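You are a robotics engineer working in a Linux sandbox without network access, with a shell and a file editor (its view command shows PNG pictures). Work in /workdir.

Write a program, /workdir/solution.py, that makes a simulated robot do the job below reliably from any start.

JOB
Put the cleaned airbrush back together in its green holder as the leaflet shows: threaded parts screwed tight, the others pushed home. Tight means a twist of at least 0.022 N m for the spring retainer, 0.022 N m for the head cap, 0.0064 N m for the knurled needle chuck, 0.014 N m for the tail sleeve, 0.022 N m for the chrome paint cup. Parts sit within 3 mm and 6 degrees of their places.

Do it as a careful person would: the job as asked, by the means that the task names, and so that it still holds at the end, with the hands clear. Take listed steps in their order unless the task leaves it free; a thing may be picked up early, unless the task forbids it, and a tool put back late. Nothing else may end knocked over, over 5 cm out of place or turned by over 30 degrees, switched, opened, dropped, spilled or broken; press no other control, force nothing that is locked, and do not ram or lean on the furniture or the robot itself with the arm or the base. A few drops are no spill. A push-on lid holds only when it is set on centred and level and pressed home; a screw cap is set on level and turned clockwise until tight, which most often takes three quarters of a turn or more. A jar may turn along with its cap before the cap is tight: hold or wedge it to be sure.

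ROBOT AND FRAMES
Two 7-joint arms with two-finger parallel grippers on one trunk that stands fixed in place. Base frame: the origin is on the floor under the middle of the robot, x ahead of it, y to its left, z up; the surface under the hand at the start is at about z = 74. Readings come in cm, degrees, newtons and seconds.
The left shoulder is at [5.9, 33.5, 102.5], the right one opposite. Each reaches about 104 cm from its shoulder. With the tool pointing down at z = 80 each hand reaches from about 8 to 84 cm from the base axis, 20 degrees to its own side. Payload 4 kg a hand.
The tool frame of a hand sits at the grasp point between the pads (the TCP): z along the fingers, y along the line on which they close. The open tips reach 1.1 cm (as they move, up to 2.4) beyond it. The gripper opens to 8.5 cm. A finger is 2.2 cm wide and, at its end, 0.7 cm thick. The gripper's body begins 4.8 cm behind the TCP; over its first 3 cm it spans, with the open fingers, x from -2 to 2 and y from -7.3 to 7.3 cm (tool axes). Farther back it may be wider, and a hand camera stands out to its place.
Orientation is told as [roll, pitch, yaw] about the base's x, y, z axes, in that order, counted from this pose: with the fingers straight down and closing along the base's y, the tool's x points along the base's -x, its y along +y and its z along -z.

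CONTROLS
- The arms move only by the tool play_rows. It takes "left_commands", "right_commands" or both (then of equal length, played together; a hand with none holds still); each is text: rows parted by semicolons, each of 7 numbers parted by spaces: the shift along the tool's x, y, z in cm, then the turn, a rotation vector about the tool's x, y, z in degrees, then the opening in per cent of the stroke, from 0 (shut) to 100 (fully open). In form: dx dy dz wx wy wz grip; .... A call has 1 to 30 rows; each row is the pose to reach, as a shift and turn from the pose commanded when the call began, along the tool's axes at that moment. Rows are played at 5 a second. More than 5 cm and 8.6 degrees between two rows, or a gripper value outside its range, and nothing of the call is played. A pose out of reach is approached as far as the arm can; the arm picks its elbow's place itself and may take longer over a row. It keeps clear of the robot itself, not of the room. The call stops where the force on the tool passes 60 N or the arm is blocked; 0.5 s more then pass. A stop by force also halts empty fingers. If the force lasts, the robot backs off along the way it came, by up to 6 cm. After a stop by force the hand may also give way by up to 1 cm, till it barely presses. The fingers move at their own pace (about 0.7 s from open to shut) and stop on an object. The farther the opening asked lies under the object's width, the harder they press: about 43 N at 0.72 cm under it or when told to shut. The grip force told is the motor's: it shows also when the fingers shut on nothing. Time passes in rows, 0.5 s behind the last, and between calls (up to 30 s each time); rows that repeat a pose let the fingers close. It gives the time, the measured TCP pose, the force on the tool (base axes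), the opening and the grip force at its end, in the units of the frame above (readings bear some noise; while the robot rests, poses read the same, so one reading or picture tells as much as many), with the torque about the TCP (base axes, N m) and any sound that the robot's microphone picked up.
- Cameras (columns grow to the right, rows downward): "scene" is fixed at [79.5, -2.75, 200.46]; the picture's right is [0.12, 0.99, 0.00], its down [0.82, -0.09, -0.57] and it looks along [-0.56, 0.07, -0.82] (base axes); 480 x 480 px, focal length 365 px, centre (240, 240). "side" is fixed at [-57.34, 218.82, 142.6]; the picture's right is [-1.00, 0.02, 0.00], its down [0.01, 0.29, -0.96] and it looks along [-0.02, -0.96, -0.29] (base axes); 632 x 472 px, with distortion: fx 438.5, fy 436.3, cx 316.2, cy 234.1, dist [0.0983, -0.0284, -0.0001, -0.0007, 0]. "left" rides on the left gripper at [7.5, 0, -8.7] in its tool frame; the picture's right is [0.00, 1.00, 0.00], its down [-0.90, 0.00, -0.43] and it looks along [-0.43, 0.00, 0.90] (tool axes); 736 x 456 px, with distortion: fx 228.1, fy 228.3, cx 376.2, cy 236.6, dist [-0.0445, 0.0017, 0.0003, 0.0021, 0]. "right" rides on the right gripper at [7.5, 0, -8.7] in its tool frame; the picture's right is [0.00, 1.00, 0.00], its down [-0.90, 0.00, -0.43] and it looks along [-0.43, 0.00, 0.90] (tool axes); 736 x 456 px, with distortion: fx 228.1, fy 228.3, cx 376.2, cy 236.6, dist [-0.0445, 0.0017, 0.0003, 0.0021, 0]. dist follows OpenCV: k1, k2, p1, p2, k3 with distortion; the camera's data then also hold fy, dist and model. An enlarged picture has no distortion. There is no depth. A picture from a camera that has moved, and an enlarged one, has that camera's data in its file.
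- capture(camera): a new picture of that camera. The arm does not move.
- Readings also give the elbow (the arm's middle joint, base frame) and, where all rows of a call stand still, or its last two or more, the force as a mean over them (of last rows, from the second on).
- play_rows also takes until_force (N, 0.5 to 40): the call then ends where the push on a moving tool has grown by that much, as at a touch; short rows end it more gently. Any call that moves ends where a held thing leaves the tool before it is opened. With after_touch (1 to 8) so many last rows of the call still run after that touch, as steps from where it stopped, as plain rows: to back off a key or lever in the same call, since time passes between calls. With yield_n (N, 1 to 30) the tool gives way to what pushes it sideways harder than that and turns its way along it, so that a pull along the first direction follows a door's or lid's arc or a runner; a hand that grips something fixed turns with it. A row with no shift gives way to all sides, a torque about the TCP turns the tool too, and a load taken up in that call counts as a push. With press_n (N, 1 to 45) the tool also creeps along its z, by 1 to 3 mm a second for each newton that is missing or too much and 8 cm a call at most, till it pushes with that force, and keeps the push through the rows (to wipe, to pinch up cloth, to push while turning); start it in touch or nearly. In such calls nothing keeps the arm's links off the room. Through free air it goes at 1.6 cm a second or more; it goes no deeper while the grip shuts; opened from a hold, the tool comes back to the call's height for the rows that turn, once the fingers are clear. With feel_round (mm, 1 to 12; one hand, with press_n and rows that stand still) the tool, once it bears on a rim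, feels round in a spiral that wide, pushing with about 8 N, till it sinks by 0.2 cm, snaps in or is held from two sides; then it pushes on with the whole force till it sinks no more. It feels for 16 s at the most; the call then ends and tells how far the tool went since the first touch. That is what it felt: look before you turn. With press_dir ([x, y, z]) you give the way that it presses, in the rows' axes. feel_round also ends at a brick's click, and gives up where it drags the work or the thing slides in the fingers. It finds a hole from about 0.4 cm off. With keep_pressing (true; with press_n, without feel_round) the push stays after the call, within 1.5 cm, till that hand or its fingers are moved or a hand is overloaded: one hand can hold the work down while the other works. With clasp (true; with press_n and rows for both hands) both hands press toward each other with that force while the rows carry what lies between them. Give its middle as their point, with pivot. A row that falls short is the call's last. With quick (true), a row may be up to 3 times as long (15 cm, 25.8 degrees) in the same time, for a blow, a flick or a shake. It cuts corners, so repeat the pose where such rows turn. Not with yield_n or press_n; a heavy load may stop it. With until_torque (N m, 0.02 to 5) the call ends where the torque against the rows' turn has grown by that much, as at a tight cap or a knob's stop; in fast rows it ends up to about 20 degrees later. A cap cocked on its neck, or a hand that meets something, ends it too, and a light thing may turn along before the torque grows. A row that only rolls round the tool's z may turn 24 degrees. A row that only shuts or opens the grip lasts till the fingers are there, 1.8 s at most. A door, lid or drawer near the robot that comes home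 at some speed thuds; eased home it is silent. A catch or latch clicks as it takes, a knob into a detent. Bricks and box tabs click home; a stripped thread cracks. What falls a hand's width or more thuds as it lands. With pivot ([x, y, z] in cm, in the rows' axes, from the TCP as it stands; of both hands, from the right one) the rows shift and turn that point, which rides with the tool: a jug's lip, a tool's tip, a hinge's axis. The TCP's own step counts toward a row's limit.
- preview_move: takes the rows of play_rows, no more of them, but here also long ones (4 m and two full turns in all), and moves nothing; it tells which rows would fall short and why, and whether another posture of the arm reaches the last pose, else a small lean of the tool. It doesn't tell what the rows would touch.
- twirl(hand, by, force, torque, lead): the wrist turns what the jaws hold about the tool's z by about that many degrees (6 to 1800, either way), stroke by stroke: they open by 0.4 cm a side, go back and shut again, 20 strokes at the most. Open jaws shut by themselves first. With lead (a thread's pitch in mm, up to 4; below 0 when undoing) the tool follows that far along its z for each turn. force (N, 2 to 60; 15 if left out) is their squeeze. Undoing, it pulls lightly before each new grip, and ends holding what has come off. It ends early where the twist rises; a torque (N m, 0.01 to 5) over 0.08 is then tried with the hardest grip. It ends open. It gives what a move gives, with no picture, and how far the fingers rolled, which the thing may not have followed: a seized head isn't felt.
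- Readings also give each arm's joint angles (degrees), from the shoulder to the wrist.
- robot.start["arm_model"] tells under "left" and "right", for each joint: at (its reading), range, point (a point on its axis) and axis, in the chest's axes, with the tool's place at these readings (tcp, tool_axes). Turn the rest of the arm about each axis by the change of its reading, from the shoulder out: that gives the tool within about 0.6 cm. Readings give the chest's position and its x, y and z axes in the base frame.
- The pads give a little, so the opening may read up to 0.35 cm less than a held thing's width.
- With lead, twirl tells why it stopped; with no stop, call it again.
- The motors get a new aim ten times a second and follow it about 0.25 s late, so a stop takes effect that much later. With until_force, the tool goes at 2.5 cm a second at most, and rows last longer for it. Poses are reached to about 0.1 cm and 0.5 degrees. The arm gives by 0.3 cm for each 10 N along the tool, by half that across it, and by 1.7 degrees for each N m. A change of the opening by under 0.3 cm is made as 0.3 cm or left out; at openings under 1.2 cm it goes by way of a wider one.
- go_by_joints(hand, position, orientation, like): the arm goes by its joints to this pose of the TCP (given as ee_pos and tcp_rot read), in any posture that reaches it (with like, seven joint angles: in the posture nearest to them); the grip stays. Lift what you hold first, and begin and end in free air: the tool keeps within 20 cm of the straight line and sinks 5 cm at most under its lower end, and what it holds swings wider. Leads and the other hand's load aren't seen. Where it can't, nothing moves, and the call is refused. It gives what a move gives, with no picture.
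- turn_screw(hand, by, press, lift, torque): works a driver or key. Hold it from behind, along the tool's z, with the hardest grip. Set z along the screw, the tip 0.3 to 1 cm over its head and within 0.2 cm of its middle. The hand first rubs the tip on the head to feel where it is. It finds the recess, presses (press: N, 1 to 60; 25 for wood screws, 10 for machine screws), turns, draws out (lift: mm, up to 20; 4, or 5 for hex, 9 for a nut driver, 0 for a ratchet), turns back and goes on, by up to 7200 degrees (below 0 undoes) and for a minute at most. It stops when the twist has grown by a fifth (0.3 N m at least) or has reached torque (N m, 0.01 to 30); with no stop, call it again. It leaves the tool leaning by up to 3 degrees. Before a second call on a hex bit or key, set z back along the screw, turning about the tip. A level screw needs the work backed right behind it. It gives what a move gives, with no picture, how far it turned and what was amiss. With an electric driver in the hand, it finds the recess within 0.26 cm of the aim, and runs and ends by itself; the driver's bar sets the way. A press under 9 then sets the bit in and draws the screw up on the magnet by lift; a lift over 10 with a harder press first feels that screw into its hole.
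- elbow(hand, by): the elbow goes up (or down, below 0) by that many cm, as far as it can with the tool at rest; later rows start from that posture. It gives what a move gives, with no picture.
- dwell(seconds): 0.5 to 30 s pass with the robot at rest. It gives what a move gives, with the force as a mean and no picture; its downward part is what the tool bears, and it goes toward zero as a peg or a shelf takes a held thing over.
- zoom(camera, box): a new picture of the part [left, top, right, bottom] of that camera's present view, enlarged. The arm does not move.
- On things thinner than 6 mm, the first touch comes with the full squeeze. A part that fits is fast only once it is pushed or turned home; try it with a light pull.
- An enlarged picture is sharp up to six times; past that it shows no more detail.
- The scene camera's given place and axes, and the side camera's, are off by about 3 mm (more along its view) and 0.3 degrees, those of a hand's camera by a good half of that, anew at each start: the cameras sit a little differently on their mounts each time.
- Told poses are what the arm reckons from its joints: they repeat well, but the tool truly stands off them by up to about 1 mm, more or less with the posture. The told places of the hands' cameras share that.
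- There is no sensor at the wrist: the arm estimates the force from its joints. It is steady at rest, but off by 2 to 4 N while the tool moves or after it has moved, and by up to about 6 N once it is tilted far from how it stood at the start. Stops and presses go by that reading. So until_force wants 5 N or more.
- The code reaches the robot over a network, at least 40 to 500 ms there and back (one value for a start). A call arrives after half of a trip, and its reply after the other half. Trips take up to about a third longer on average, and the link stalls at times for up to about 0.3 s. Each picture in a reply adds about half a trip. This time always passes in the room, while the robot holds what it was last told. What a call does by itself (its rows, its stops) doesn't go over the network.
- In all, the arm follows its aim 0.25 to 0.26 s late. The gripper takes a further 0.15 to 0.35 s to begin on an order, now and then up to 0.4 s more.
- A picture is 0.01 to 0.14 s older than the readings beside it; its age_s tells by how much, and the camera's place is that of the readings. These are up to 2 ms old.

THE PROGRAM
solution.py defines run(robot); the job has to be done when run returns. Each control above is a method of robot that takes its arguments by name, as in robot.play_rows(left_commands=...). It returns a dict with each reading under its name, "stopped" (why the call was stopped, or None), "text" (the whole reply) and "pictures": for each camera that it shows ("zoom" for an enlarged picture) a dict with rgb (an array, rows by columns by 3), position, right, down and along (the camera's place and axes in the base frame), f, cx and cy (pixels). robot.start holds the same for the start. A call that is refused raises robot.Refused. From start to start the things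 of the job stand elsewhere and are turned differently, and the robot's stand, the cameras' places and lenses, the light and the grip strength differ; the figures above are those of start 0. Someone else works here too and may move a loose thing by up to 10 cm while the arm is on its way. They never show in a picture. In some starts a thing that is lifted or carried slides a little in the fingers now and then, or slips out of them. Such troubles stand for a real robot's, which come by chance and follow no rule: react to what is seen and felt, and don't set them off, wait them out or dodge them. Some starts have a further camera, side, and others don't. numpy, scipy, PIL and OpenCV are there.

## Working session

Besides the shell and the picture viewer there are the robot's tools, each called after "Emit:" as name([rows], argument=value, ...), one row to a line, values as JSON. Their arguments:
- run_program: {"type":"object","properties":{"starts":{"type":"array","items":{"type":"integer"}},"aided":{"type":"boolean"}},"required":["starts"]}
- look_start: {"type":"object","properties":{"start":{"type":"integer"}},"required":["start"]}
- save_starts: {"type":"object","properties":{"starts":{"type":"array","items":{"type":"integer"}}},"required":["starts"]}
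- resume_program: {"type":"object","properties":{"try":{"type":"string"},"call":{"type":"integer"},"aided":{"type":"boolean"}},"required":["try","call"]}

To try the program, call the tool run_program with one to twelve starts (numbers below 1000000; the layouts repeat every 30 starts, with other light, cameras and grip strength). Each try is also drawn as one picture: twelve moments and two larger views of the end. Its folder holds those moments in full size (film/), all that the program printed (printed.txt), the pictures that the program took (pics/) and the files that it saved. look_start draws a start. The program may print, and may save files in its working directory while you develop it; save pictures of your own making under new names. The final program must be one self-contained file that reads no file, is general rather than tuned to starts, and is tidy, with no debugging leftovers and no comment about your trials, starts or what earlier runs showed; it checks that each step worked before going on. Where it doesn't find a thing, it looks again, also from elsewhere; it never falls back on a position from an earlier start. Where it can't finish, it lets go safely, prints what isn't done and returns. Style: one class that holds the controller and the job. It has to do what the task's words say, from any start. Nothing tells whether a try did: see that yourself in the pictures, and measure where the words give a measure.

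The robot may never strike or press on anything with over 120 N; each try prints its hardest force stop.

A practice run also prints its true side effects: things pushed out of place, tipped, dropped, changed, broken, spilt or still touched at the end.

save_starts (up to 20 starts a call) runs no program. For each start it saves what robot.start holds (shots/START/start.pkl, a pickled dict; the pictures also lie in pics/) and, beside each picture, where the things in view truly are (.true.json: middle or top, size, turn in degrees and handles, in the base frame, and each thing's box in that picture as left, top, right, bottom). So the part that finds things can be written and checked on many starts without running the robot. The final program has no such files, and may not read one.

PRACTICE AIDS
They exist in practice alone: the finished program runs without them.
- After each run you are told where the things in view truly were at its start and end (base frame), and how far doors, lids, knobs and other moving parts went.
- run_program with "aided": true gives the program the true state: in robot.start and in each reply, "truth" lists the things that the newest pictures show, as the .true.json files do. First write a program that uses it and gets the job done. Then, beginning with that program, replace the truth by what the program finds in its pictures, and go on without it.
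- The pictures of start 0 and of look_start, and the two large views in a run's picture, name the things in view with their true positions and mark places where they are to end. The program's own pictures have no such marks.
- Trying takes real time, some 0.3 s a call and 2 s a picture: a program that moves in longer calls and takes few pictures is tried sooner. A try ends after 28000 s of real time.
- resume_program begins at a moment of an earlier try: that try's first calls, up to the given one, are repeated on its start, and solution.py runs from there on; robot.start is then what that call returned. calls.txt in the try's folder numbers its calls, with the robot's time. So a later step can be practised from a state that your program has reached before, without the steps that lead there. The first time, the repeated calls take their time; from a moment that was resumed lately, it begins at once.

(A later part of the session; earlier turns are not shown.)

```bash
cd /workdir && cat src/20_vision.py && sed -n 1,200p src/30_survey.py
```

```text
    @staticmethod
    def slopes(view, blur):
        picture = cv2.GaussianBlur(np.sqrt(view["rgb"].astype(np.float32) + 30) * 22, (0, 0), blur)
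        return [cv2.Sobel(picture, cv2.CV_32F, *order, scale=1 / 8) for order in ((1, 0), (0, 1))]

    def edge_map(self, view, blur):
        """How clear an edge is at each pixel, and which way it runs (as a doubled angle)."""
        if blur not in view["edges"]:
            gx, gy = self.slopes(view, blur)
            xx, xy, yy = (gx * gx).sum(axis=2), (gx * gy).sum(axis=2), (gy * gy).sum(axis=2)
            energy = xx + yy
            floor = 6 * np.quantile(energy[::4, ::4], 0.3) + 0.5 / blur ** 2
            scale = 0.5 * energy + cv2.GaussianBlur(energy, (0, 0), 1.5 * blur) * 0.8 + floor
            edges = np.dstack([(xx - yy) / scale, 2 * xy / scale])
            for line, width in view.get("known lines", []):
                along = line[-1] - line[0]
                angle = 2 * np.arctan2(along[0], -along[1])
                strip = cv2.polylines(np.zeros(scale.shape, np.uint8), [np.round(line).astype(np.int32)], False, 1, int(4 * blur + width))
                edges[(strip > 0) & (edges @ [np.cos(angle), np.sin(angle)] > 0.9 * np.linalg.norm(edges, axis=2))] = 0
            if "covered" in view:
                edges[view["covered"]] = 0
            view["edges"][blur] = edges
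        return view["edges"][blur]

    def coils_filled(self, view, at, axes, any_way):
        """A view of the spring's side, with the gaps between its coils filled so that it has an outline."""
        if not 50 < angle_between(view["place"] - at, axes[:, 2]) < 130:
            return view
        pitch = self.project(view, at + COIL_PITCH * axes[:, 2]) - self.project(view, at)
        ways = np.eye(2) if any_way else [unit(pitch)]
        half = int(np.linalg.norm(pitch) / 2) + 1
        places = np.stack(np.meshgrid(*[np.arange(-half, half + 1)] * 2), axis=-1)
        brush = (np.linalg.norm(places, axis=-1) <= half) & (any_way | (np.abs(places @ [ways[0][1], -ways[0][0]]) < 0.8))
        picture = cv2.GaussianBlur(view["rgb"].astype(np.float32), (0, 0), 1.2)
        slopes = np.stack([cv2.Sobel(picture, -1, *order) for order in ((1, 0), (0, 1))], axis=-1) @ np.transpose(ways)
        solid = np.minimum(2 * np.linalg.norm(slopes, axis=(2, 3)), 255).astype(np.uint8)
        for step in (cv2.MORPH_CLOSE, cv2.MORPH_OPEN):
            solid = cv2.morphologyEx(solid, step, brush.astype(np.uint8))
        return dict(view, rgb=np.dstack([solid] * 3), edges={})

    def drawing(self, view, model, pixels):
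        """The model's edges that a view should show: points, and their doubled angles in the picture.

        The view may name things that hide the model, and the part of it that counts.
        """
        middle = np.mean([piece["at"] for piece in model if piece["drawn"]], axis=0)
        spacing = pixels * np.linalg.norm(middle - view["place"]) / view["focal"][0]
        points, ways = visible_edges(model + view["hiding"], view["place"], spacing)
        spots = self.project(view, points)
        runs = self.project(view, points + 0.01 * ways) - spots
        lengths = np.linalg.norm(runs, axis=1)
        within = np.all((spots > 0) & (spots < view["rgb"].shape[1::-1]), axis=1) & (lengths > 1e-6)
        if "near" in view:
            within &= np.linalg.norm(points - view["near"][0], axis=1) < view["near"][1]
        angles = 2 * np.arctan2(runs[within, 0], -runs[within, 1])
        spots, lengths = spots[within], lengths[within] * spacing / 0.01
        crowding = np.exp(-spatial.distance.cdist(spots, spots, "sqeuclidean") / pixels ** 2) @ lengths
        weights = lengths / np.maximum(crowding, 1.77 * pixels)
        return points[within], np.c_[np.cos(angles), np.sin(angles)] * weights[:, None] / max(weights.sum(), 1e-6)

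    def agreement(self, view, spots, angles, blur):
        """How well the picture's edges agree with drawn ones: near 1 at best, about 0 by chance."""
        if not len(angles):
            return np.zeros(spots.shape[:-2])
        flat = spots.reshape(-1, len(angles), 2).astype(np.float32)
        found = np.concatenate([cv2.remap(self.edge_map(view, blur), flat[k:k + 20000], None, cv2.INTER_LINEAR)
                                for k in range(0, len(flat), 20000)])
        return (found.reshape(len(flat), -1) @ angles.ravel().astype(np.float32)).reshape(spots.shape[:-2])

    def sweep(self, views, model, at, shifts, blur):
        """The model's agreement with the views at each of these small shifts from where it stands."""
        total = np.zeros(len(shifts))
        for view in views:
            points, angles = self.drawing(view, model, 3 * blur)
            moves = (self.project(view, at + shifts) - self.project(view, at)) / blur
            low = np.floor(moves.min(axis=0))
            grid = np.stack(np.meshgrid(*(np.arange(a, b + 2) for a, b in zip(low, moves.max(axis=0)))), axis=-1)
            spots = self.project(view, points).astype(np.float32) + (grid[:, :, None] * blur).astype(np.float32)
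            total += ndimage.map_coordinates(self.agreement(view, spots, angles, blur), (moves - low).T[::-1], order=1)
        return total / len(views)

    def fit(self, views, model, at, axes, shifts, turns=(), guesses=None):
        """Finds a model near a pose. Gives its place, its axes and how well it agrees with the views.

        shifts are the ways in which it may stand off, each as long as it may be off; turns are
        rotation vectors about its middle, likewise. Guessed poses take the place of the turns' steps.
        """
        shifts, turns = np.reshape(shifts, (-1, 3)), np.reshape(turns, (-1, 3))
        if model is PARTS["spring"]:
            views = [self.coils_filled(view, at, axes, any_way=bool(guesses)) for view in views]
        outside = skin([piece for piece in model if piece["drawn"]], 0.1)
        middle = (outside.min(axis=0) + outside.max(axis=0)) / 2
        model, size = placed(model, -middle), np.linalg.norm(outside - middle, axis=1).max()
        pixel = min(np.linalg.norm(at - view["place"]) / view["focal"][0] for view in views)
        spans = np.r_[np.linalg.norm(shifts, axis=1), np.radians(np.linalg.norm(turns, axis=1)) * size] / pixel
        for blur in (2.0, 3.0, 4.5, 7.0, 10.0):
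            counts = np.ceil(spans / blur / np.r_[[1.2] * len(shifts), [3.0] * len(turns)])
            steps = 2 * counts + 1
            if np.prod(steps[:len(shifts)]) < 60000 and (blur * pixel > 0.14 if guesses else np.prod(steps[len(shifts):]) < 60):
                break
        offsets, options = lattice(shifts, counts[:len(shifts)]), []
        poses = [(place + turned_axes @ middle, turned_axes) for place, turned_axes in guesses or []]
        for place, tried in poses or [(at + axes @ middle, spun(step) @ axes) for step in lattice(turns, counts[len(shifts):])]:
            scores = self.sweep(views, placed(model, place, tried), place, offsets, blur)
            options.append((place + offsets[scores.argmax()], tried, scores.max()))
        moves = np.r_[np.c_[shifts, 0 * shifts], np.c_[0 * turns, turns]] / spans[:, None]
        options = sorted(options, key=lambda option: -option[2])[:3]
        at, axes, _ = max((self.polish(views, model, *option[:2], moves, blur) for option in options), key=lambda option: option[2])
        if len(views) > 1:
            at, views = self.reconcile(views, model, at, axes, shifts)
        if blur > 5:
            at, axes, _ = self.polish(views, model, at, axes, moves, 3.0)
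        at, axes, score = self.polish(views, model, at, axes, moves, 2.0)
        at, axes, _ = self.polish(views, model, at, axes, moves, 1.2)
        return at - axes @ middle, axes, score

    def reconcile(self, views, model, at, axes, shifts):
        """Told poses are a little off, each in its own way. Gives the place that suits all views best,
        and the views moved so that each shows the model there."""
        offs, weights = [], []
        for view in views:
            found, _, score = self.fit([view], model, at, axes, across(at - view["place"], 0.16))
            c, s = self.drawing(view, placed(model, found, axes), 6)[1].sum(axis=0)
            plane = frame(at - view["place"], view["axes"][:, 0])[:, :2]
            offs.append(found - at)
            weights.append(plane @ [[1 + c, s], [s, 1 - c]] @ plane.T * max(score, 0.01) ** 2)
        ways = shifts / np.linalg.norm(shifts, axis=1, keepdims=True)
        pull = sum(weight @ off for weight, off in zip(weights, offs))
        shift = np.linalg.solve(ways @ sum(weights) @ ways.T + 0.003 * np.eye(len(ways)), ways @ pull) @ ways
        return at + shift, [dict(view, place=view["place"] + shift - off) for view, off in zip(views, offs)]

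    def polish(self, views, model, at, axes, moves, blur):
        """Climbs to the best agreement nearby; moves are shifts and turns of about a pixel."""
        drawings = [self.drawing(view, placed(model, at, axes), 2 * blur) for view in views]

        def mismatch(amounts):
            move = amounts @ moves
            scores = [self.agreement(view, self.project(view, at + move[:3] + (points - at) @ spun(move[3:]).T), angles, blur)
                      for view, (points, angles) in zip(views, drawings)]
            return 0.0005 * (amounts @ amounts) / blur ** 2 - np.mean(scores)

        simplex = np.r_[np.zeros((1, len(moves))), np.eye(len(moves)) * blur]
        best = optimize.minimize(mismatch, simplex[0], method="Nelder-Mead",
                                 options=dict(initial_simplex=simplex, xatol=0.1, fatol=1e-4))
        move = best.x @ moves
        return at + move[:3], spun(move[3:]) @ axes, -best.fun

    def calibrate(self, hand):
        """Learns how a hand's camera sits on its mount from where it shows the finger pads, if it shows them clearly."""
        self.mount[hand] = np.zeros(6)
        self.move(hand, opening=2.2, rest=2)
        place, axes = self.pose(hand)
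        view = dict(self.look(hand, place + axes @ [1.1, 0, 0.3]), hiding=[])
        pads, sight = pad_faces(self.width(hand)), unit(place - view["place"])
        at = max((self.fit([view], pads, place + depth * sight, axes, across(sight, 0.6)) for depth in np.linspace(-0.7, 0.7, 11)),
                 key=lambda found: found[2])[0]
        at, seen, score = self.fit([view], pads, at, axes, 0.05 * axes.T, 0.2 * axes.T[::2])
        camera, camera_axes = view["told"]
        back = axes @ seen.T
        slant = Rotation.from_matrix(camera_axes.T @ back @ camera_axes).as_rotvec(degrees=True)
        if score < 0.8 or np.linalg.norm(slant) > 0.8:
            return False
        self.mount[hand] = np.r_[camera_axes.T @ (place + back @ (camera - at) - camera), slant]
        return True

    # ----------------------------------------------------------- finding things

    def on_board(self, u, v, height=0.0):
        origin, axes = self.board
        return origin + np.stack(np.broadcast_arrays(u, v, height), axis=-1) @ axes.T

    def board_place(self, point):
        origin, axes = self.board
        return (point - origin) @ axes

    def ground(self, points):
        """The height of what lies under these points: the holder's foot, the board or the table."""
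        height = np.where(np.all(np.abs(self.board_place(points)[..., :2]) < BOARD_SIZE / 2, axis=-1), BOARD_TOP, TABLE_TOP)
        if "holder" not in self.loose:
            return height
        at, axes = self.loose["holder"]
        return np.where(np.all(np.abs((points - at) @ axes)[..., :2] < FOOT_SIZE[:2] / 2, axis=-1), BOARD_TOP + FOOT_SIZE[2], height)

    def flattened(self, view, points):
        """The colours that a view shows at a grid of points; black where it shows none."""
        return cv2.remap(view["rgb"], self.project(view, points).astype(np.float32), None, cv2.INTER_LINEAR).astype(np.float32)

    def find_mat(self, views):
        """The board's rough pose, from the blue mat on it."""
        xs, ys = np.meshgrid(np.arange(15, 85, 0.25), np.arange(-65, 65, 0.25))
        points = np.stack([xs, ys, np.full_like(xs, BOARD_TOP)], axis=-1)
        plans = [self.flattened(view, points) for view in views]
        blue = np.any([plan[..., 2] - plan[..., 0] > 0.05 * plan.sum(axis=-1) + 6 for plan in plans], axis=0)
        patches, count = ndimage.label(ndimage.binary_opening(blue, iterations=3))
        if not count:
            return None
        mat = points[patches == np.bincount(patches.ravel())[1:].argmax() + 1]
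        middle, size, angle = cv2.minAreaRect(mat[:, :2].astype(np.float32))
        if np.abs(sorted(size) - MAT_SIZE[:2]).max() > 2.5:
            return None
        axes = turn(Z, (angle + 90 * (size[0] > size[1]) + 90) % 180 - 90)
        return np.r_[middle, BOARD_TOP] - axes @ MAT_MIDDLE, axes

    def find_board(self):
        for ahead in (36, 48, 28):
            for hand in HANDS:
                self.travel(hand, [ahead, 24 * SIDE[hand], 104], TOOL_DOWN)
            self.board = self.find_mat([self.look(hand) for hand in HANDS])
            if self.board:
                break
        else:
            raise Trouble("the board is not to be seen")
        self.loose = {name: (self.on_board(*STANDS[name][0]), UPRIGHT) for name in STANDS}

    def calibrate_cameras(self):
        for hand in HANDS:
            for u, v in ((-9, 15), (-12, 19), (-7, 22)):
                self.travel(hand, self.on_board(u, v * SIDE[hand], 21), TOOL_DOWN)
                if self.calibrate(hand):
                    break
            else:
                raise Trouble(f"the {hand} camera doesn't show its fingers clearly")

    def step_aside(self, hand, aside=40):
        place = self.on_board(0, aside * SIDE[hand], 31)
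        if np.linalg.norm(self.aim[hand][0] - place) > 1:
            self.release_barrel(hand)
            self.reach(hand, place, TOOL_DOWN)

    def crossing(self, hand, place):
        """The cost of reaching over into the other hand's side."""
        return 0.7 * max(0, -SIDE[hand] * self.board_place(place)[1] - 14)

    def make_way(self, hand, *places):
        """Takes the other hand aside, for this one to work at these places."""
        self.step_aside(OTHER[hand], 46 if any(self.crossing(hand, place) for place in places) else 40)

    def overview(self, aside):
        """A picture of each half of the board, from which the board's own pose is renewed."""
        for hand in sorted(HANDS, key=lambda hand: SIDE[hand] * self.board_place(self.aim[hand][0])[1]):
            self.step_aside(hand, aside)
        views = [self.look(hand, self.on_board(-5, (aside - 2) * SIDE[hand]), 2.0) for hand in HANDS]
        model = FIXTURES + [block(MAT_MIDDLE, MAT_SIZE)]
        at, axes, score = self.fit([dict(view, hiding=[]) for view in views], model, *self.board, [2 * X, 2 * Y], [2 * Z])
        if score > 0.25:
            for name in self.loose:
                if self.on_stand(name):
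                    self.loose[name] = at + axes @ STANDS[name][0], UPRIGHT
            self.board = at, axes
        if "holder" in self.loose:
            at, axes, score = self.fit(views, self.model("holder"), *self.loose["holder"], [1.5 * X, 1.5 * Y], [8 * Z])
            if score > 0.3:
                self.loose["holder"] = at, axes
        if self.table_edge is None:
            edge = np.r_[self.on_board(-20, 0)[:2], TABLE_TOP]
            self.table_edge = self.fit(views, [block((0, 0, 0), (0.002, 70, 0.002))], edge, UPRIGHT, [3.5 * X])[0][0]
        return views

    def give_up_place(self, name, trouble):
        """Forgets where a thing was taken to be, and ends the step."""
        self.refuted.append((name, skin(placed(MODELS[name], *self.loose.pop(name))).mean(axis=0)))
        raise Trouble(trouble)

    def on_stand(self, name):
        return name in STANDS and np.linalg.norm(self.board_place(self.loose[name][0]) - STANDS[name][0]) < 0.8

    def seat(self, name, short=0.0):
        """A part's pose on the barrel, that far short of its seat, in the barrel's axes."""
        at, out, _ = SEATS[name]
        return at + out * short, frame(out, X)

    def airbrush(self, without=None):
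        """The barrel with the parts that are on it."""
        return BARREL + [piece for name, short in self.short.items() if name != without
                         for piece in placed(PARTS[name], *self.seat(name, short))]

    def model(self, name):
        if name == "holder" and self.barrel:
            return HOLDER + placed(self.airbrush(), BARREL_HEIGHT * Z)
        return MODELS[name]

    def scenery(self, without=None):
        """The pieces of everything whose place is known, as things that hide others."""
        pieces = placed(FIXTURES, *self.board, False)
        for name, pose in self.loose.items():
            if name != without:
                pieces += placed(self.model(name), *pose, False)
        return pieces

    def among(self, views, point, pieces):
        """The views, with those of the pieces that stand near a point hiding what is behind them."""
        near = [dict(piece, drawn=False) for piece in pieces if np.linalg.norm(piece["at"] - point) < 11]
        return [dict(view, hiding=view["hiding"] + near) for view in views]

    def without_borders(self, views):
        """The views, with the straight borders of the table, the board, the mat and the holder's foot left out of account."""
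        lines = [(np.array([[self.table_edge, y, TABLE_TOP] for y in (-60, 60)]), 0.4)]
        plates = [(self.board, MAT_MIDDLE, MAT_SIZE[:2], 0.4), (self.board, 0, BOARD_SIZE, 0.4)]
        if "holder" in self.loose:
            plates += [(self.loose["holder"], level * FOOT_SIZE * Z, FOOT_SIZE[:2], 0.7) for level in (0, 1)]
        for (at, axes), middle, size, width in plates:
            corners = at + (middle + size / 2 * [(1, 1), (1, -1), (-1, -1), (-1, 1), (1, 1)] @ np.eye(2, 3)) @ axes.T
            lines += [(corners[k:k + 2], width) for k in range(4)]
        marked = []
        for view in views:
            known = []
            for line, width in lines:
                points = dotted(*line, 0.5)[0]
                depths = (points - view["place"]) @ view["axes"][:, 2]
                if np.sum(depths > 5) > 1:
                    known.append((self.project(view, points[depths > 5]), width * view["focal"][0] / np.median(depths[depths > 5])))
            marked.append({**view, "edges": {}, "known lines": known})
        return marked

    def unexplained(self, view):
        """The view, with all that known things show in it left out of account. Things may lie on the holder's foot."""
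        covered = np.zeros(view["rgb"].shape[:2], np.uint8)
        for piece in self.scenery():
            if not np.array_equal(piece.get("half"), FOOT_SIZE / 2):
                cv2.fillPoly(covered, [cv2.convexHull(np.round(self.project(view, skin([piece], 0.15))).astype(np.int32))], 1)
        return dict(self.without_borders([view])[0], covered=cv2.dilate(covered, np.ones((9, 9))) > 0)

    def odd_spots(self, view, size):
        """Places where sharp edges that no known thing explains crowd together over about this size, with how plainly they do."""
        rows, columns = np.indices(view["rgb"].shape[:2])
        rays = np.dstack([(np.dstack([columns, rows]) - view["centre"]) / view["focal"], np.ones(rows.shape)]) @ view["axes"].T
        points = view["place"] + rays * (BOARD_TOP - view["place"][2]) / rays[..., 2:]
        places = self.board_place(points)[..., :2]
        about = (points[..., 0] > self.table_edge) & (places[..., 0] < LEAFLET_FOOT - 1) & (np.abs(places[..., 1]) < 42)
        about &= np.any(np.abs(places - LABEL_MIDDLE) > LABEL_SIZE / 2, axis=-1)
        sharp = np.clip(np.linalg.norm(self.slopes(view, 1.0), axis=(0, 3)) / 8 - 1, 0, 1)
        edges = self.edge_map(self.unexplained(view), 1.0) * (sharp * about)[..., None]
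        crowd = cv2.GaussianBlur(np.dstack([np.linalg.norm(edges, axis=2), edges]), (0, 0), 2.5 + 2.2 * size)
        strength = crowd[..., 0] - 0.7 * np.linalg.norm(crowd[..., 1:], axis=2)
        peaks = (strength == ndimage.maximum_filter(strength, int(12 * size) + 7)) & (strength > 0.01)
        return [(strength[k], points[k]) for k in map(tuple, np.argwhere(peaks))]

    def resting_poses(self, name, spot, eye):
        """The ways in which a thing may lie so that it shows at this spot, in groups that look alike."""
        if name == "holder":
            groups = [[turn(Z, yaw + half) for yaw in range(0, 180, 6)] for half in (0, 180)]
        elif name == "barrel":
            groups = [[turn(Z, yaw) @ turn(Y, side) for yaw in range(0, 360, 8)] for side in (90, -90)]
        else:
            step = min(16, 72 / length_of(name))
            groups = [[turn(Z, yaw) @ turn(Y, tilt) for yaw in np.arange(0, 360, step / (np.sin(np.radians(tilt)) + 0.01))]
                      for tilt in RESTING_TILTS[name]]
        outside = skin(MODELS[name])

        def resting(axes, ground):
            points = outside @ axes.T
            middle = (points.min(axis=0) + points.max(axis=0)) / 2 if name != "holder" else 1.6 * Z
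            height = ground + middle[2] - points[:, 2].min()
            return spot + (eye - spot) * (height - spot[2]) / (eye - spot)[2] - middle, axes

        grounds = np.unique(self.ground(spot + lattice(0.8 * np.eye(2, 3), (1, 1))))
        return [[resting(axes, ground) for axes in group] for group in groups for ground in grounds]

    def may_rest(self, name, at, axes):
        """Whether a thing may rest at this pose: on something, and not within another thing."""
        points = at + skin(MODELS[name]) @ axes.T
        heights = points[:, 2] - self.ground(points)
        sunk = np.any([inside(piece, points) for piece in self.scenery()], axis=0) | (heights < -0.2)
        return sunk.mean() < 0.25 and heights.min() < 0.5
```

```bash
cd /workdir && sed -n 201,400p src/30_survey.py && cat src/70_job.py && cat src/50_holder.py
```

```text
    def shown_share(self, view, model):
        """How much of a model a view shows past the things that hide it."""
        return len(self.drawing(view, model, 6)[0]) / max(1, len(self.drawing(dict(view, hiding=[]), model, 6)[0]))

    def recognise(self, names, spot, hand, eye):
        """Enlarges a spot in both hands' cameras. Gives what these things might be there: names, poses and scores."""
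        big = names[0] in ("holder", "barrel")
        views = [self.look(h, spot + Z, 4 if big else 6) for h in (hand, OTHER[hand])]
        near, far = map(self.unexplained, self.among(views, spot, self.scenery()))
        options = []
        for name in names:
            reach = 4.0 if name == "holder" else 1.6 + np.ptp(skin(MODELS[name]), axis=0).max() / 3
            turns = [8 * Z] if big else [10 * X, 10 * Y, 10 * Z]
            for guesses in self.resting_poses(name, spot, eye):
                at, axes, score = self.fit([near], self.model(name), *guesses[0], [reach * X, reach * Y], turns, guesses)
                if score > 0.8 * CLEAR[name] and self.may_rest(name, at, axes):
                    check = self.fit([far], self.model(name), at, axes, [0.5 * X, Y])[2]
                    shares = np.array([self.shown_share(view, placed(self.model(name), at, axes)) for view in (near, far)]) * [2, 1]
                    options.append((name, (at, axes), shares @ [score, check] / max(shares.sum(), 2.2)))
        return options

    def look_closely(self, point, times):
        """Two enlarged pictures of a point, from as near as a hand has room and from where little hides it."""
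        obstacles, disc = skin(self.scenery(), 0.4), [ring(0.7, 0, 0.3, point)]
        pieces, options = [piece for piece in self.scenery() if np.linalg.norm(piece["at"] - point) < 11], []
        for yaw, ahead in itertools.product(range(0, 360, 30), (0, 4)):
            tools = [turn(Z, yaw + roll) @ TOOL_DOWN for roll in (0, -45, 45)]
            places = (point + ahead * X + height * Z for height in (7, 10, 13, 16, 19))
            place = next((place for place in places if min(self.room(obstacles, place, tool, STROKE) for tool in tools) > 1.2), None)
            if place is not None:
                eyes = [place + tool @ CAMERA_AT for tool in tools[1:]]
                shown = sum(len(visible_edges(disc + pieces, eye, 0.1)[0]) / len(visible_edges(disc, eye, 0.1)[0]) for eye in eyes)
                cost = (place[2] - point[2] + 2 * ahead) / 3 - 8 * shown
                options += [(cost + self.best_posture(hand, place, tools[0], 45)[0] + self.crossing(hand, place), hand, place, tools[0])
                            for hand in HANDS if not self.held(hand)]
        cost, hand, place, axes = min(options, key=lambda option: option[0], default=(np.inf, None, None, None))
        if cost == np.inf:
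            return []
        self.make_way(hand, place)
        self.rise(hand)
        self.set_opening(hand, STROKE)
        self.reach(hand, place, axes, 45)
        return self.among(self.look_round(hand, point, 45, times), point, self.scenery())

    def identify(self, name, views, spot, eye):
        """The poses in which close views might show a part at a spot, with their scores."""
        reach, options = 1.2 + length_of(name) / 2, []
        for guesses in self.resting_poses(name, spot, eye):
            at, axes, score = self.fit(views, PARTS[name], *guesses[0], [reach * X, reach * Y], [10 * X, 10 * Y, 10 * Z], guesses)
            if self.may_rest(name, at, axes):
                shown = np.mean([self.shown_share(view, placed(PARTS[name], at, axes)) for view in views])
                options.append((name, (at, axes), score * min(1, shown / 0.6)))
        return options

    def trace_needle(self, hand, at, axes):
        """Enlarges both ends of the needle, to see how far it reaches and which of them is its point."""
        ends = at, at + length_of("needle") * axes[:, 2]
        views = self.without_borders(self.among([self.look(hand, end, 4.5) for end in ends], at, self.scenery()))
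        shifts = 2.0 * axes[:, 2], 0.2 * np.cross(Z, axes[:, 2])
        fits = [self.fit(views, PARTS["needle"], *pose, shifts) for pose in ((at, axes), (ends[1], axes @ turn(X, 180)))]
        return [("needle", (at, axes), score) for at, axes, score in fits]

    def inspect(self, names, spot, eye):
        """Looks at a spot from close by. Gives what these parts might be there: names, poses and scores."""
        views = self.look_closely(spot + 0.4 * Z, min(6, 18 / (0.6 + max(map(length_of, names)))))
        views = [self.unexplained(view) for view in views]
        options = [option for name in names if views for option in self.identify(name, views, spot, eye)]
        if options and names == ["needle"]:
            return self.trace_needle(views[0]["hand"], *max(options, key=lambda option: option[2])[1])
        return options

    def back_on_stand(self, name):
        """The part as it would stand on its stand, with how well both hands' cameras show it there."""
        at = self.on_board(*STANDS[name][0])
        views = self.among([self.look(hand, at + Z * length_of(name) / 2) for hand in HANDS], at, self.scenery())
        return name, (at, UPRIGHT), np.mean([self.fit([view], PARTS[name], at, UPRIGHT, [0.4 * X, 0.4 * Y])[2] for view in views])

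    def look_at_seat(self, name, anyhow):
        """Notes if a thing that was lost right by its seat, or anyhow, has come to rest in it."""
        if "holder" not in self.loose or name == "holder" or (name in PARTS and not self.barrel):
            return
        depth = SEATS[name][2] if name in PARTS else 0.0
        at, axes = joined(self.barrel_seat(), self.seat(name, depth / 2)) if name in PARTS else self.barrel_seat()
        if not anyhow and np.linalg.norm((self.last_seen.get(name, 0 * at) - at)[:2]) > 1.2 + depth / 2:
            return
        middle = skin(placed(MODELS[name], at, axes)).mean(axis=0) if name != "needle" else at + 9 * axes[:, 2]
        views = self.look_closely(middle, 3.5)
        if views:
            shifts = np.array([0.4, 0.4, 0.3 + depth / 2])[:, None] * axes.T
            found, found_axes, score = self.fit(views, MODELS[name], at, axes, shifts)
            if score > CLEAR[name] and self.shown_share(views[0], placed(MODELS[name], found, found_axes)) > 0.2:
                if name in PARTS:
                    self.barrel, self.short[name] = self.barrel_seat(), max(0, depth / 2 + (found - at) @ axes[:, 2])
                elif found[2] < at[2] + 0.35:
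                    self.barrel = found, found_axes

    def note(self, likeliest, options):
        """Notes the likeliest pose of a thing. A place where it was looked for in vain counts for less."""
        for name, pose, score in sorted(options, key=lambda option: -option[2])[:1]:
            middle = skin(placed(MODELS[name], *pose)).mean(axis=0)
            score *= 0.85 ** sum(other == name and np.linalg.norm(middle - place) < 3 for other, place in self.refuted)
            if score > likeliest[name][0]:
                likeliest[name] = score, pose
            if score > CLEAR[name] + 0.12:
                self.loose[name] = pose

    def search(self, views, names, size, closely, likeliest):
        """Looks at the spots that stand out most, near where these things were last, till they are beyond doubt."""
        def promise(spot):
            away = min(np.linalg.norm((spot[1] - self.last_seen.get(name, spot[1]))[:2]) for name in wanted)
            return spot[0] / (1 + away ** 2 / 200)

        tried = []
        while (wanted := self.missing(names)) and len(tried) < (3 if closely else 7):
            spots = [(*spot, view["hand"], view["place"]) for view in views for spot in self.odd_spots(view, size)
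                     if all(np.linalg.norm(spot[1] - other) > 1.5 + size * closely / 2 for other in tried)]
            if not spots:
                break
            _, spot, hand, eye = max(spots, key=promise)
            tried.append(spot)
            self.note(likeliest, self.inspect(wanted, spot, eye) if closely else self.recognise(wanted, spot, hand, eye))

    def missing(self, names=MODELS):
        return [name for name in names if name not in self.loose and name not in self.short and not self.hand_with(name)
                and not (name == "barrel" and self.barrel)]

    def find(self):
        """Looks all over the board for the things whose place isn't known, from elsewhere too if need be."""
        likeliest = dict.fromkeys(MODELS, (0, None))
        for aside, margin in ((17, 0.03), (25, 0.0), (9, -0.08)):
            for name in self.missing():
                self.look_at_seat(name, anyhow=aside == 25)
            if not self.missing():
                return
            views = self.overview(aside)
            for name in self.missing(STANDS):
                if np.linalg.norm((self.board_place(self.last_seen[name]) - STANDS[name][0])[:2]) < 5:
                    self.note(likeliest, [self.back_on_stand(name)])
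            for kind, size, closely in SEARCH_ORDER:
                self.search(views, kind, size, closely, likeliest)
                self.loose.update({name: likeliest[name][1] for name in self.missing(kind) if likeliest[name][0] > CLEAR[name] + margin})
        if self.missing():
            raise Trouble("not to be found: " + ", ".join(self.missing()))

    # ------------------------------------------------------------------- the job

    def get_ready(self):
        self.bend_wrists_back()
        self.find_board()
        self.calibrate_cameras()

    def set_up(self):
        """Finds what is missing, puts the barrel into the holder and brings that to where the hands work."""
        self.find()
        self.clear_the_way()
        if not self.barrel:
            self.seat_barrel()
        if "tail" not in self.done and "cup" not in self.short:
            self.move_holder(WORK_PLACE, turn(Z, WORK_SKEW) @ self.board[1][:, 1])

    def back_off(self, hand, keep):
        """Draws a hand back from its work. It keeps what it carries if that is asked and it is still there."""
        name = self.held(hand)
        self.loose.pop(name, None)
        if name == "holder":
            self.loose[name] = self.held_pose(hand)
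        if name in self.short or name == "holder" or (not name and self.opening[hand] == 0):
            self.let_go(hand, 0)
        place, axes = self.aim[hand]
        if place[2] < self.clear_height(hand, axes) - 1:
            self.shift(hand, 5 * (Z if name == "barrel" else -axes[:, 2]), step=0.5)
        self.rise(hand)
        if self.held(hand) and not keep:
            spots = self.free_spots(name, LOADING_PLACES if name == "barrel" else SPARE_PLACES)
            self.step_aside(OTHER[hand])
            self.reach(hand, self.on_board(*(spots + SPARE_PLACES)[0], 19), TOOL_DOWN)
            self.put_down(hand, (spots + SPARE_PLACES)[0])
            del self.loose[name]

    def recover(self, keep):
        for hand in sorted(HANDS, key=lambda hand: hand == self.steadying):
            try:
                self.release_barrel(hand)
                self.back_off(hand, keep)
            except Trouble as trouble:
                print(f"While backing off: {trouble}.")

    def attempt(self, *steps):
        """Takes these steps; after a trouble it backs off and begins them again, every third time with empty hands."""
        for count in range(1, ATTEMPTS + 1):
            try:
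                for step in steps:
                    step()
                return
            except Trouble as trouble:
                print(f"Trouble: {trouble}.")
                self.recover(keep=count % 3 > 0 and count < ATTEMPTS)
        raise Trouble("no attempts are left")

    def work(self):
        try:
            if not self.board:
                self.attempt(self.get_ready)
            for name in SEATS:
                if name not in self.done:
                    self.attempt(self.set_up, lambda: self.fit_part(name))
                    if self.popped and name in MAY_LOOSEN:
                        self.attempt(self.set_up, lambda: self.fit_part(MAY_LOOSEN[name]))
                    self.done.append(name)
            print("The airbrush is together in its holder.")
        except Trouble:
            left = ["barrel"] * (not self.barrel) + [name for name in SEATS if name not in self.done]
            print(f"Not fitted: {', '.join(left)}.")
        self.recover(keep=False)

    # ------------------------------------------------------ the holder and barrel

    def clear_the_way(self):
        """Sets the cup and its lid aside if they lie where the holder or the hands have to go."""
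        for name in ("cup", "lid"):
            if name not in self.loose:
                continue
            at, axes = self.loose[name]
            u, v, _ = self.board_place(at + axes[:, 2] * length_of(name) / 2)
            to_stands = min(np.hypot(u - place[0], v - place[1]) for place, *_ in STANDS.values())
            if u < -3.0 or abs(v) < 10 or to_stands < 4.5:
                self.put_elsewhere(name, PARKING)

    def move_holder(self, spot, front):
        """Carries the holder by its socket to a spot of the board, till it stands there with its front that way."""
        def degrees(axes):
            return (heading(front) - heading(axes[:, 1]) + 180) % 360 - 180

        def grips():
            at, axes = self.loose["holder"]
            return [(at + axes @ [0, 0.3, 6.2], frame(-Z, sign * axes[:, 1]), 2.0) for sign in (1, -1)]

        at, axes = self.loose["holder"]
        if np.linalg.norm(at - self.on_board(*spot)) > 1.8 or abs(degrees(axes)) > 3:
            self.carry("holder", grips, [spot], degrees)

    def grips_on_barrel(self, leans):
        """Grips on the ends of the lying barrel, with the hand leaning over its top."""
        at, axes = self.loose["barrel"]
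        grips = []
        for lean in np.radians(leans):
            z = -np.cos(lean) * Z - np.sin(lean) * axes[:, 2]
            x = frame(z, -axes[:, 2])[:, 0]
            tip = at + 0.8 * axes[:, 1] + 0.4 * z + x * 1.2 * np.sin(lean)
            grips += [(tip - z * tip_reach(7.6), frame(z, sign * x), 7.6) for sign in (1, -1)]
        return grips

    def loading_place(self, away_from):
        return max(LOADING_PLACES, key=lambda spot: np.linalg.norm(self.on_board(*spot) - away_from))

    def turn_barrel(self):
        """Lays the barrel along the board, away from the holder."""
        def grips():
            at, axes = self.loose["barrel"]
            rear = at - 1.8 * axes[:, 1] + (tip_reach(1.3) - 0.55) * Z
            return [(rear, frame(-Z, sign * axes[:, 1]), 1.3) for sign in (1, -1)] + self.grips_on_barrel([0])

        self.carry("barrel", grips, [self.loading_place(self.loose["holder"][0])], lambda axes: -heading(axes[:, 2]))

    def barrel_seat(self, above=0.0):
        return joined(self.loose["holder"], ((BARREL_HEIGHT + above) * Z, UPRIGHT))

    def take_barrel(self):
        """Turns the holder to suit the nearer hand, which then takes the lying barrel by its ends."""
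        at, axes = self.loose["barrel"]
        hand = "left" if at[1] > 0 else "right"
        loading = LOADING_PLACES[int(np.linalg.norm(at - self.on_board(*LOADING_PLACES[0])) < 9.5)]
        self.move_holder(loading, -X * SIDE[hand] * np.sign(axes[2, 0]))

        def grips():
            return self.grips_on_barrel([40, 35, 30, 25])

        def then(hand, place, axes):
            end = joined(self.barrel_seat(), within(self.loose["barrel"], (place, axes)))
            room = self.room(self.obstacles(hand, "barrel"), *end, 7.6)
            return self.best_posture(hand, *end)[0] + 20 * (1 + end[1][2, 2]) + (np.inf if room < 0.2 else 0)

        grip = self.best_grip([hand], "barrel", grips(), then)[1]
        if not grip:
            self.turn_barrel()
            raise Trouble("the barrel had to be turned first")
        self.step_aside(OTHER[hand], 24)
        self.grasp(hand, "barrel", grip, grips)
        self.lift(hand, 2.0)
        return hand

    def seat_barrel(self):
        """Turns the barrel's stem down and lowers it into the holder's socket."""
        hand = self.hand_with("barrel") or self.take_barrel()

        def tool(above):
            return joined(self.barrel_seat(above), undone(self.holding[hand][1]))

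        def views():
            at = self.barrel_seat()[0]
            return [self.look(hand, at + Z, 2.5), self.look(OTHER[hand], at, 5)]

        self.step_aside(OTHER[hand], 24)
        self.reach(hand, *tool(7))
        self.move(hand, *tool(4), step=0.8, rest=2)
        seen, carried = views(), placed(BARREL, *self.held_pose(hand), False)
        self.locate("holder", self.among(seen, self.barrel_seat()[0], carried))
        holder = placed(HOLDER, *self.loose["holder"])
        seen = [self.agreeing(view, holder, carried) for view in seen]
        self.measure_held(hand, self.among(seen, self.barrel_seat()[0], holder), [0.9 * X, 0.9 * Z], [20 * Y])
        self.settle(hand, *tool(2.2), step=0.5)
        self.shift(hand, -0.2 * Z, step=0.1, rest=1)
        self.shift(hand, -2.3 * Z, step=0.1, until_force=6)
        if self.held_pose(hand)[0][2] > self.barrel_seat(0.6)[0][2]:
            raise Trouble("the barrel doesn't go into the holder")
        self.let_go(hand, 4)
        at, axes = self.barrel_seat()
        seen = [self.agreeing(view, holder, placed(BARREL, at, axes, False)) for view in views()]
        found, found_axes, score = self.fit(self.among(seen, at, holder), BARREL, at, axes, 0.5 * axes.T, 6 * axes.T[:2])
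        if score < 0.7 * CLEAR["barrel"] or found[2] > at[2] + 0.35:
            raise Trouble("the barrel doesn't sit in the holder")
        self.barrel = found, found_axes

    def steady_barrel(self, hand):
        """Holds the barrel from above, with the camera looking at the end where the other hand works."""
        if self.steadying == hand:
            return

        def grips():
            at, axes = self.loose["holder"]
            return [(at + axes @ [0, 0.5, BARREL_HEIGHT + 1.85], frame(-Z, -SIDE[hand] * axes[:, 1]), 1.3)]

        self.squeeze(hand, "barrel", self.close_in(hand, "holder", grips()[0], grips))
        self.steadying = hand
        axes = self.pose(hand)[1]
        self.barrel = self.barrel_seat()[0], frame(Z, np.cross(-SIDE[hand] * axes[:, 0], Z))

    def release_barrel(self, hand):
        if self.steadying == hand:
            self.steadying = None
            self.let_go(hand, 5)

    def watch(self, hand, name):
        """Brings a hand's camera to where it sees an upright seat from the side."""
        self.release_barrel(hand)
        at, axes = self.loose["holder"]
        way = SIDE[hand] * axes[:, 1]
        place, tool = at + axes @ SEATS[name][0] * [1, 1, 0] + 10.5 * way + 10.3 * Z, frame(-way, Z)
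        self.reach(hand, self.in_reach(hand, place + 4 * way, tool), tool)
        self.locate("holder", [self.look(hand, at + 5 * Z, 4)])
        self.barrel = self.barrel_seat()
        self.move(hand, self.in_reach(hand, place, tool), step=2.0, rest=1)
```

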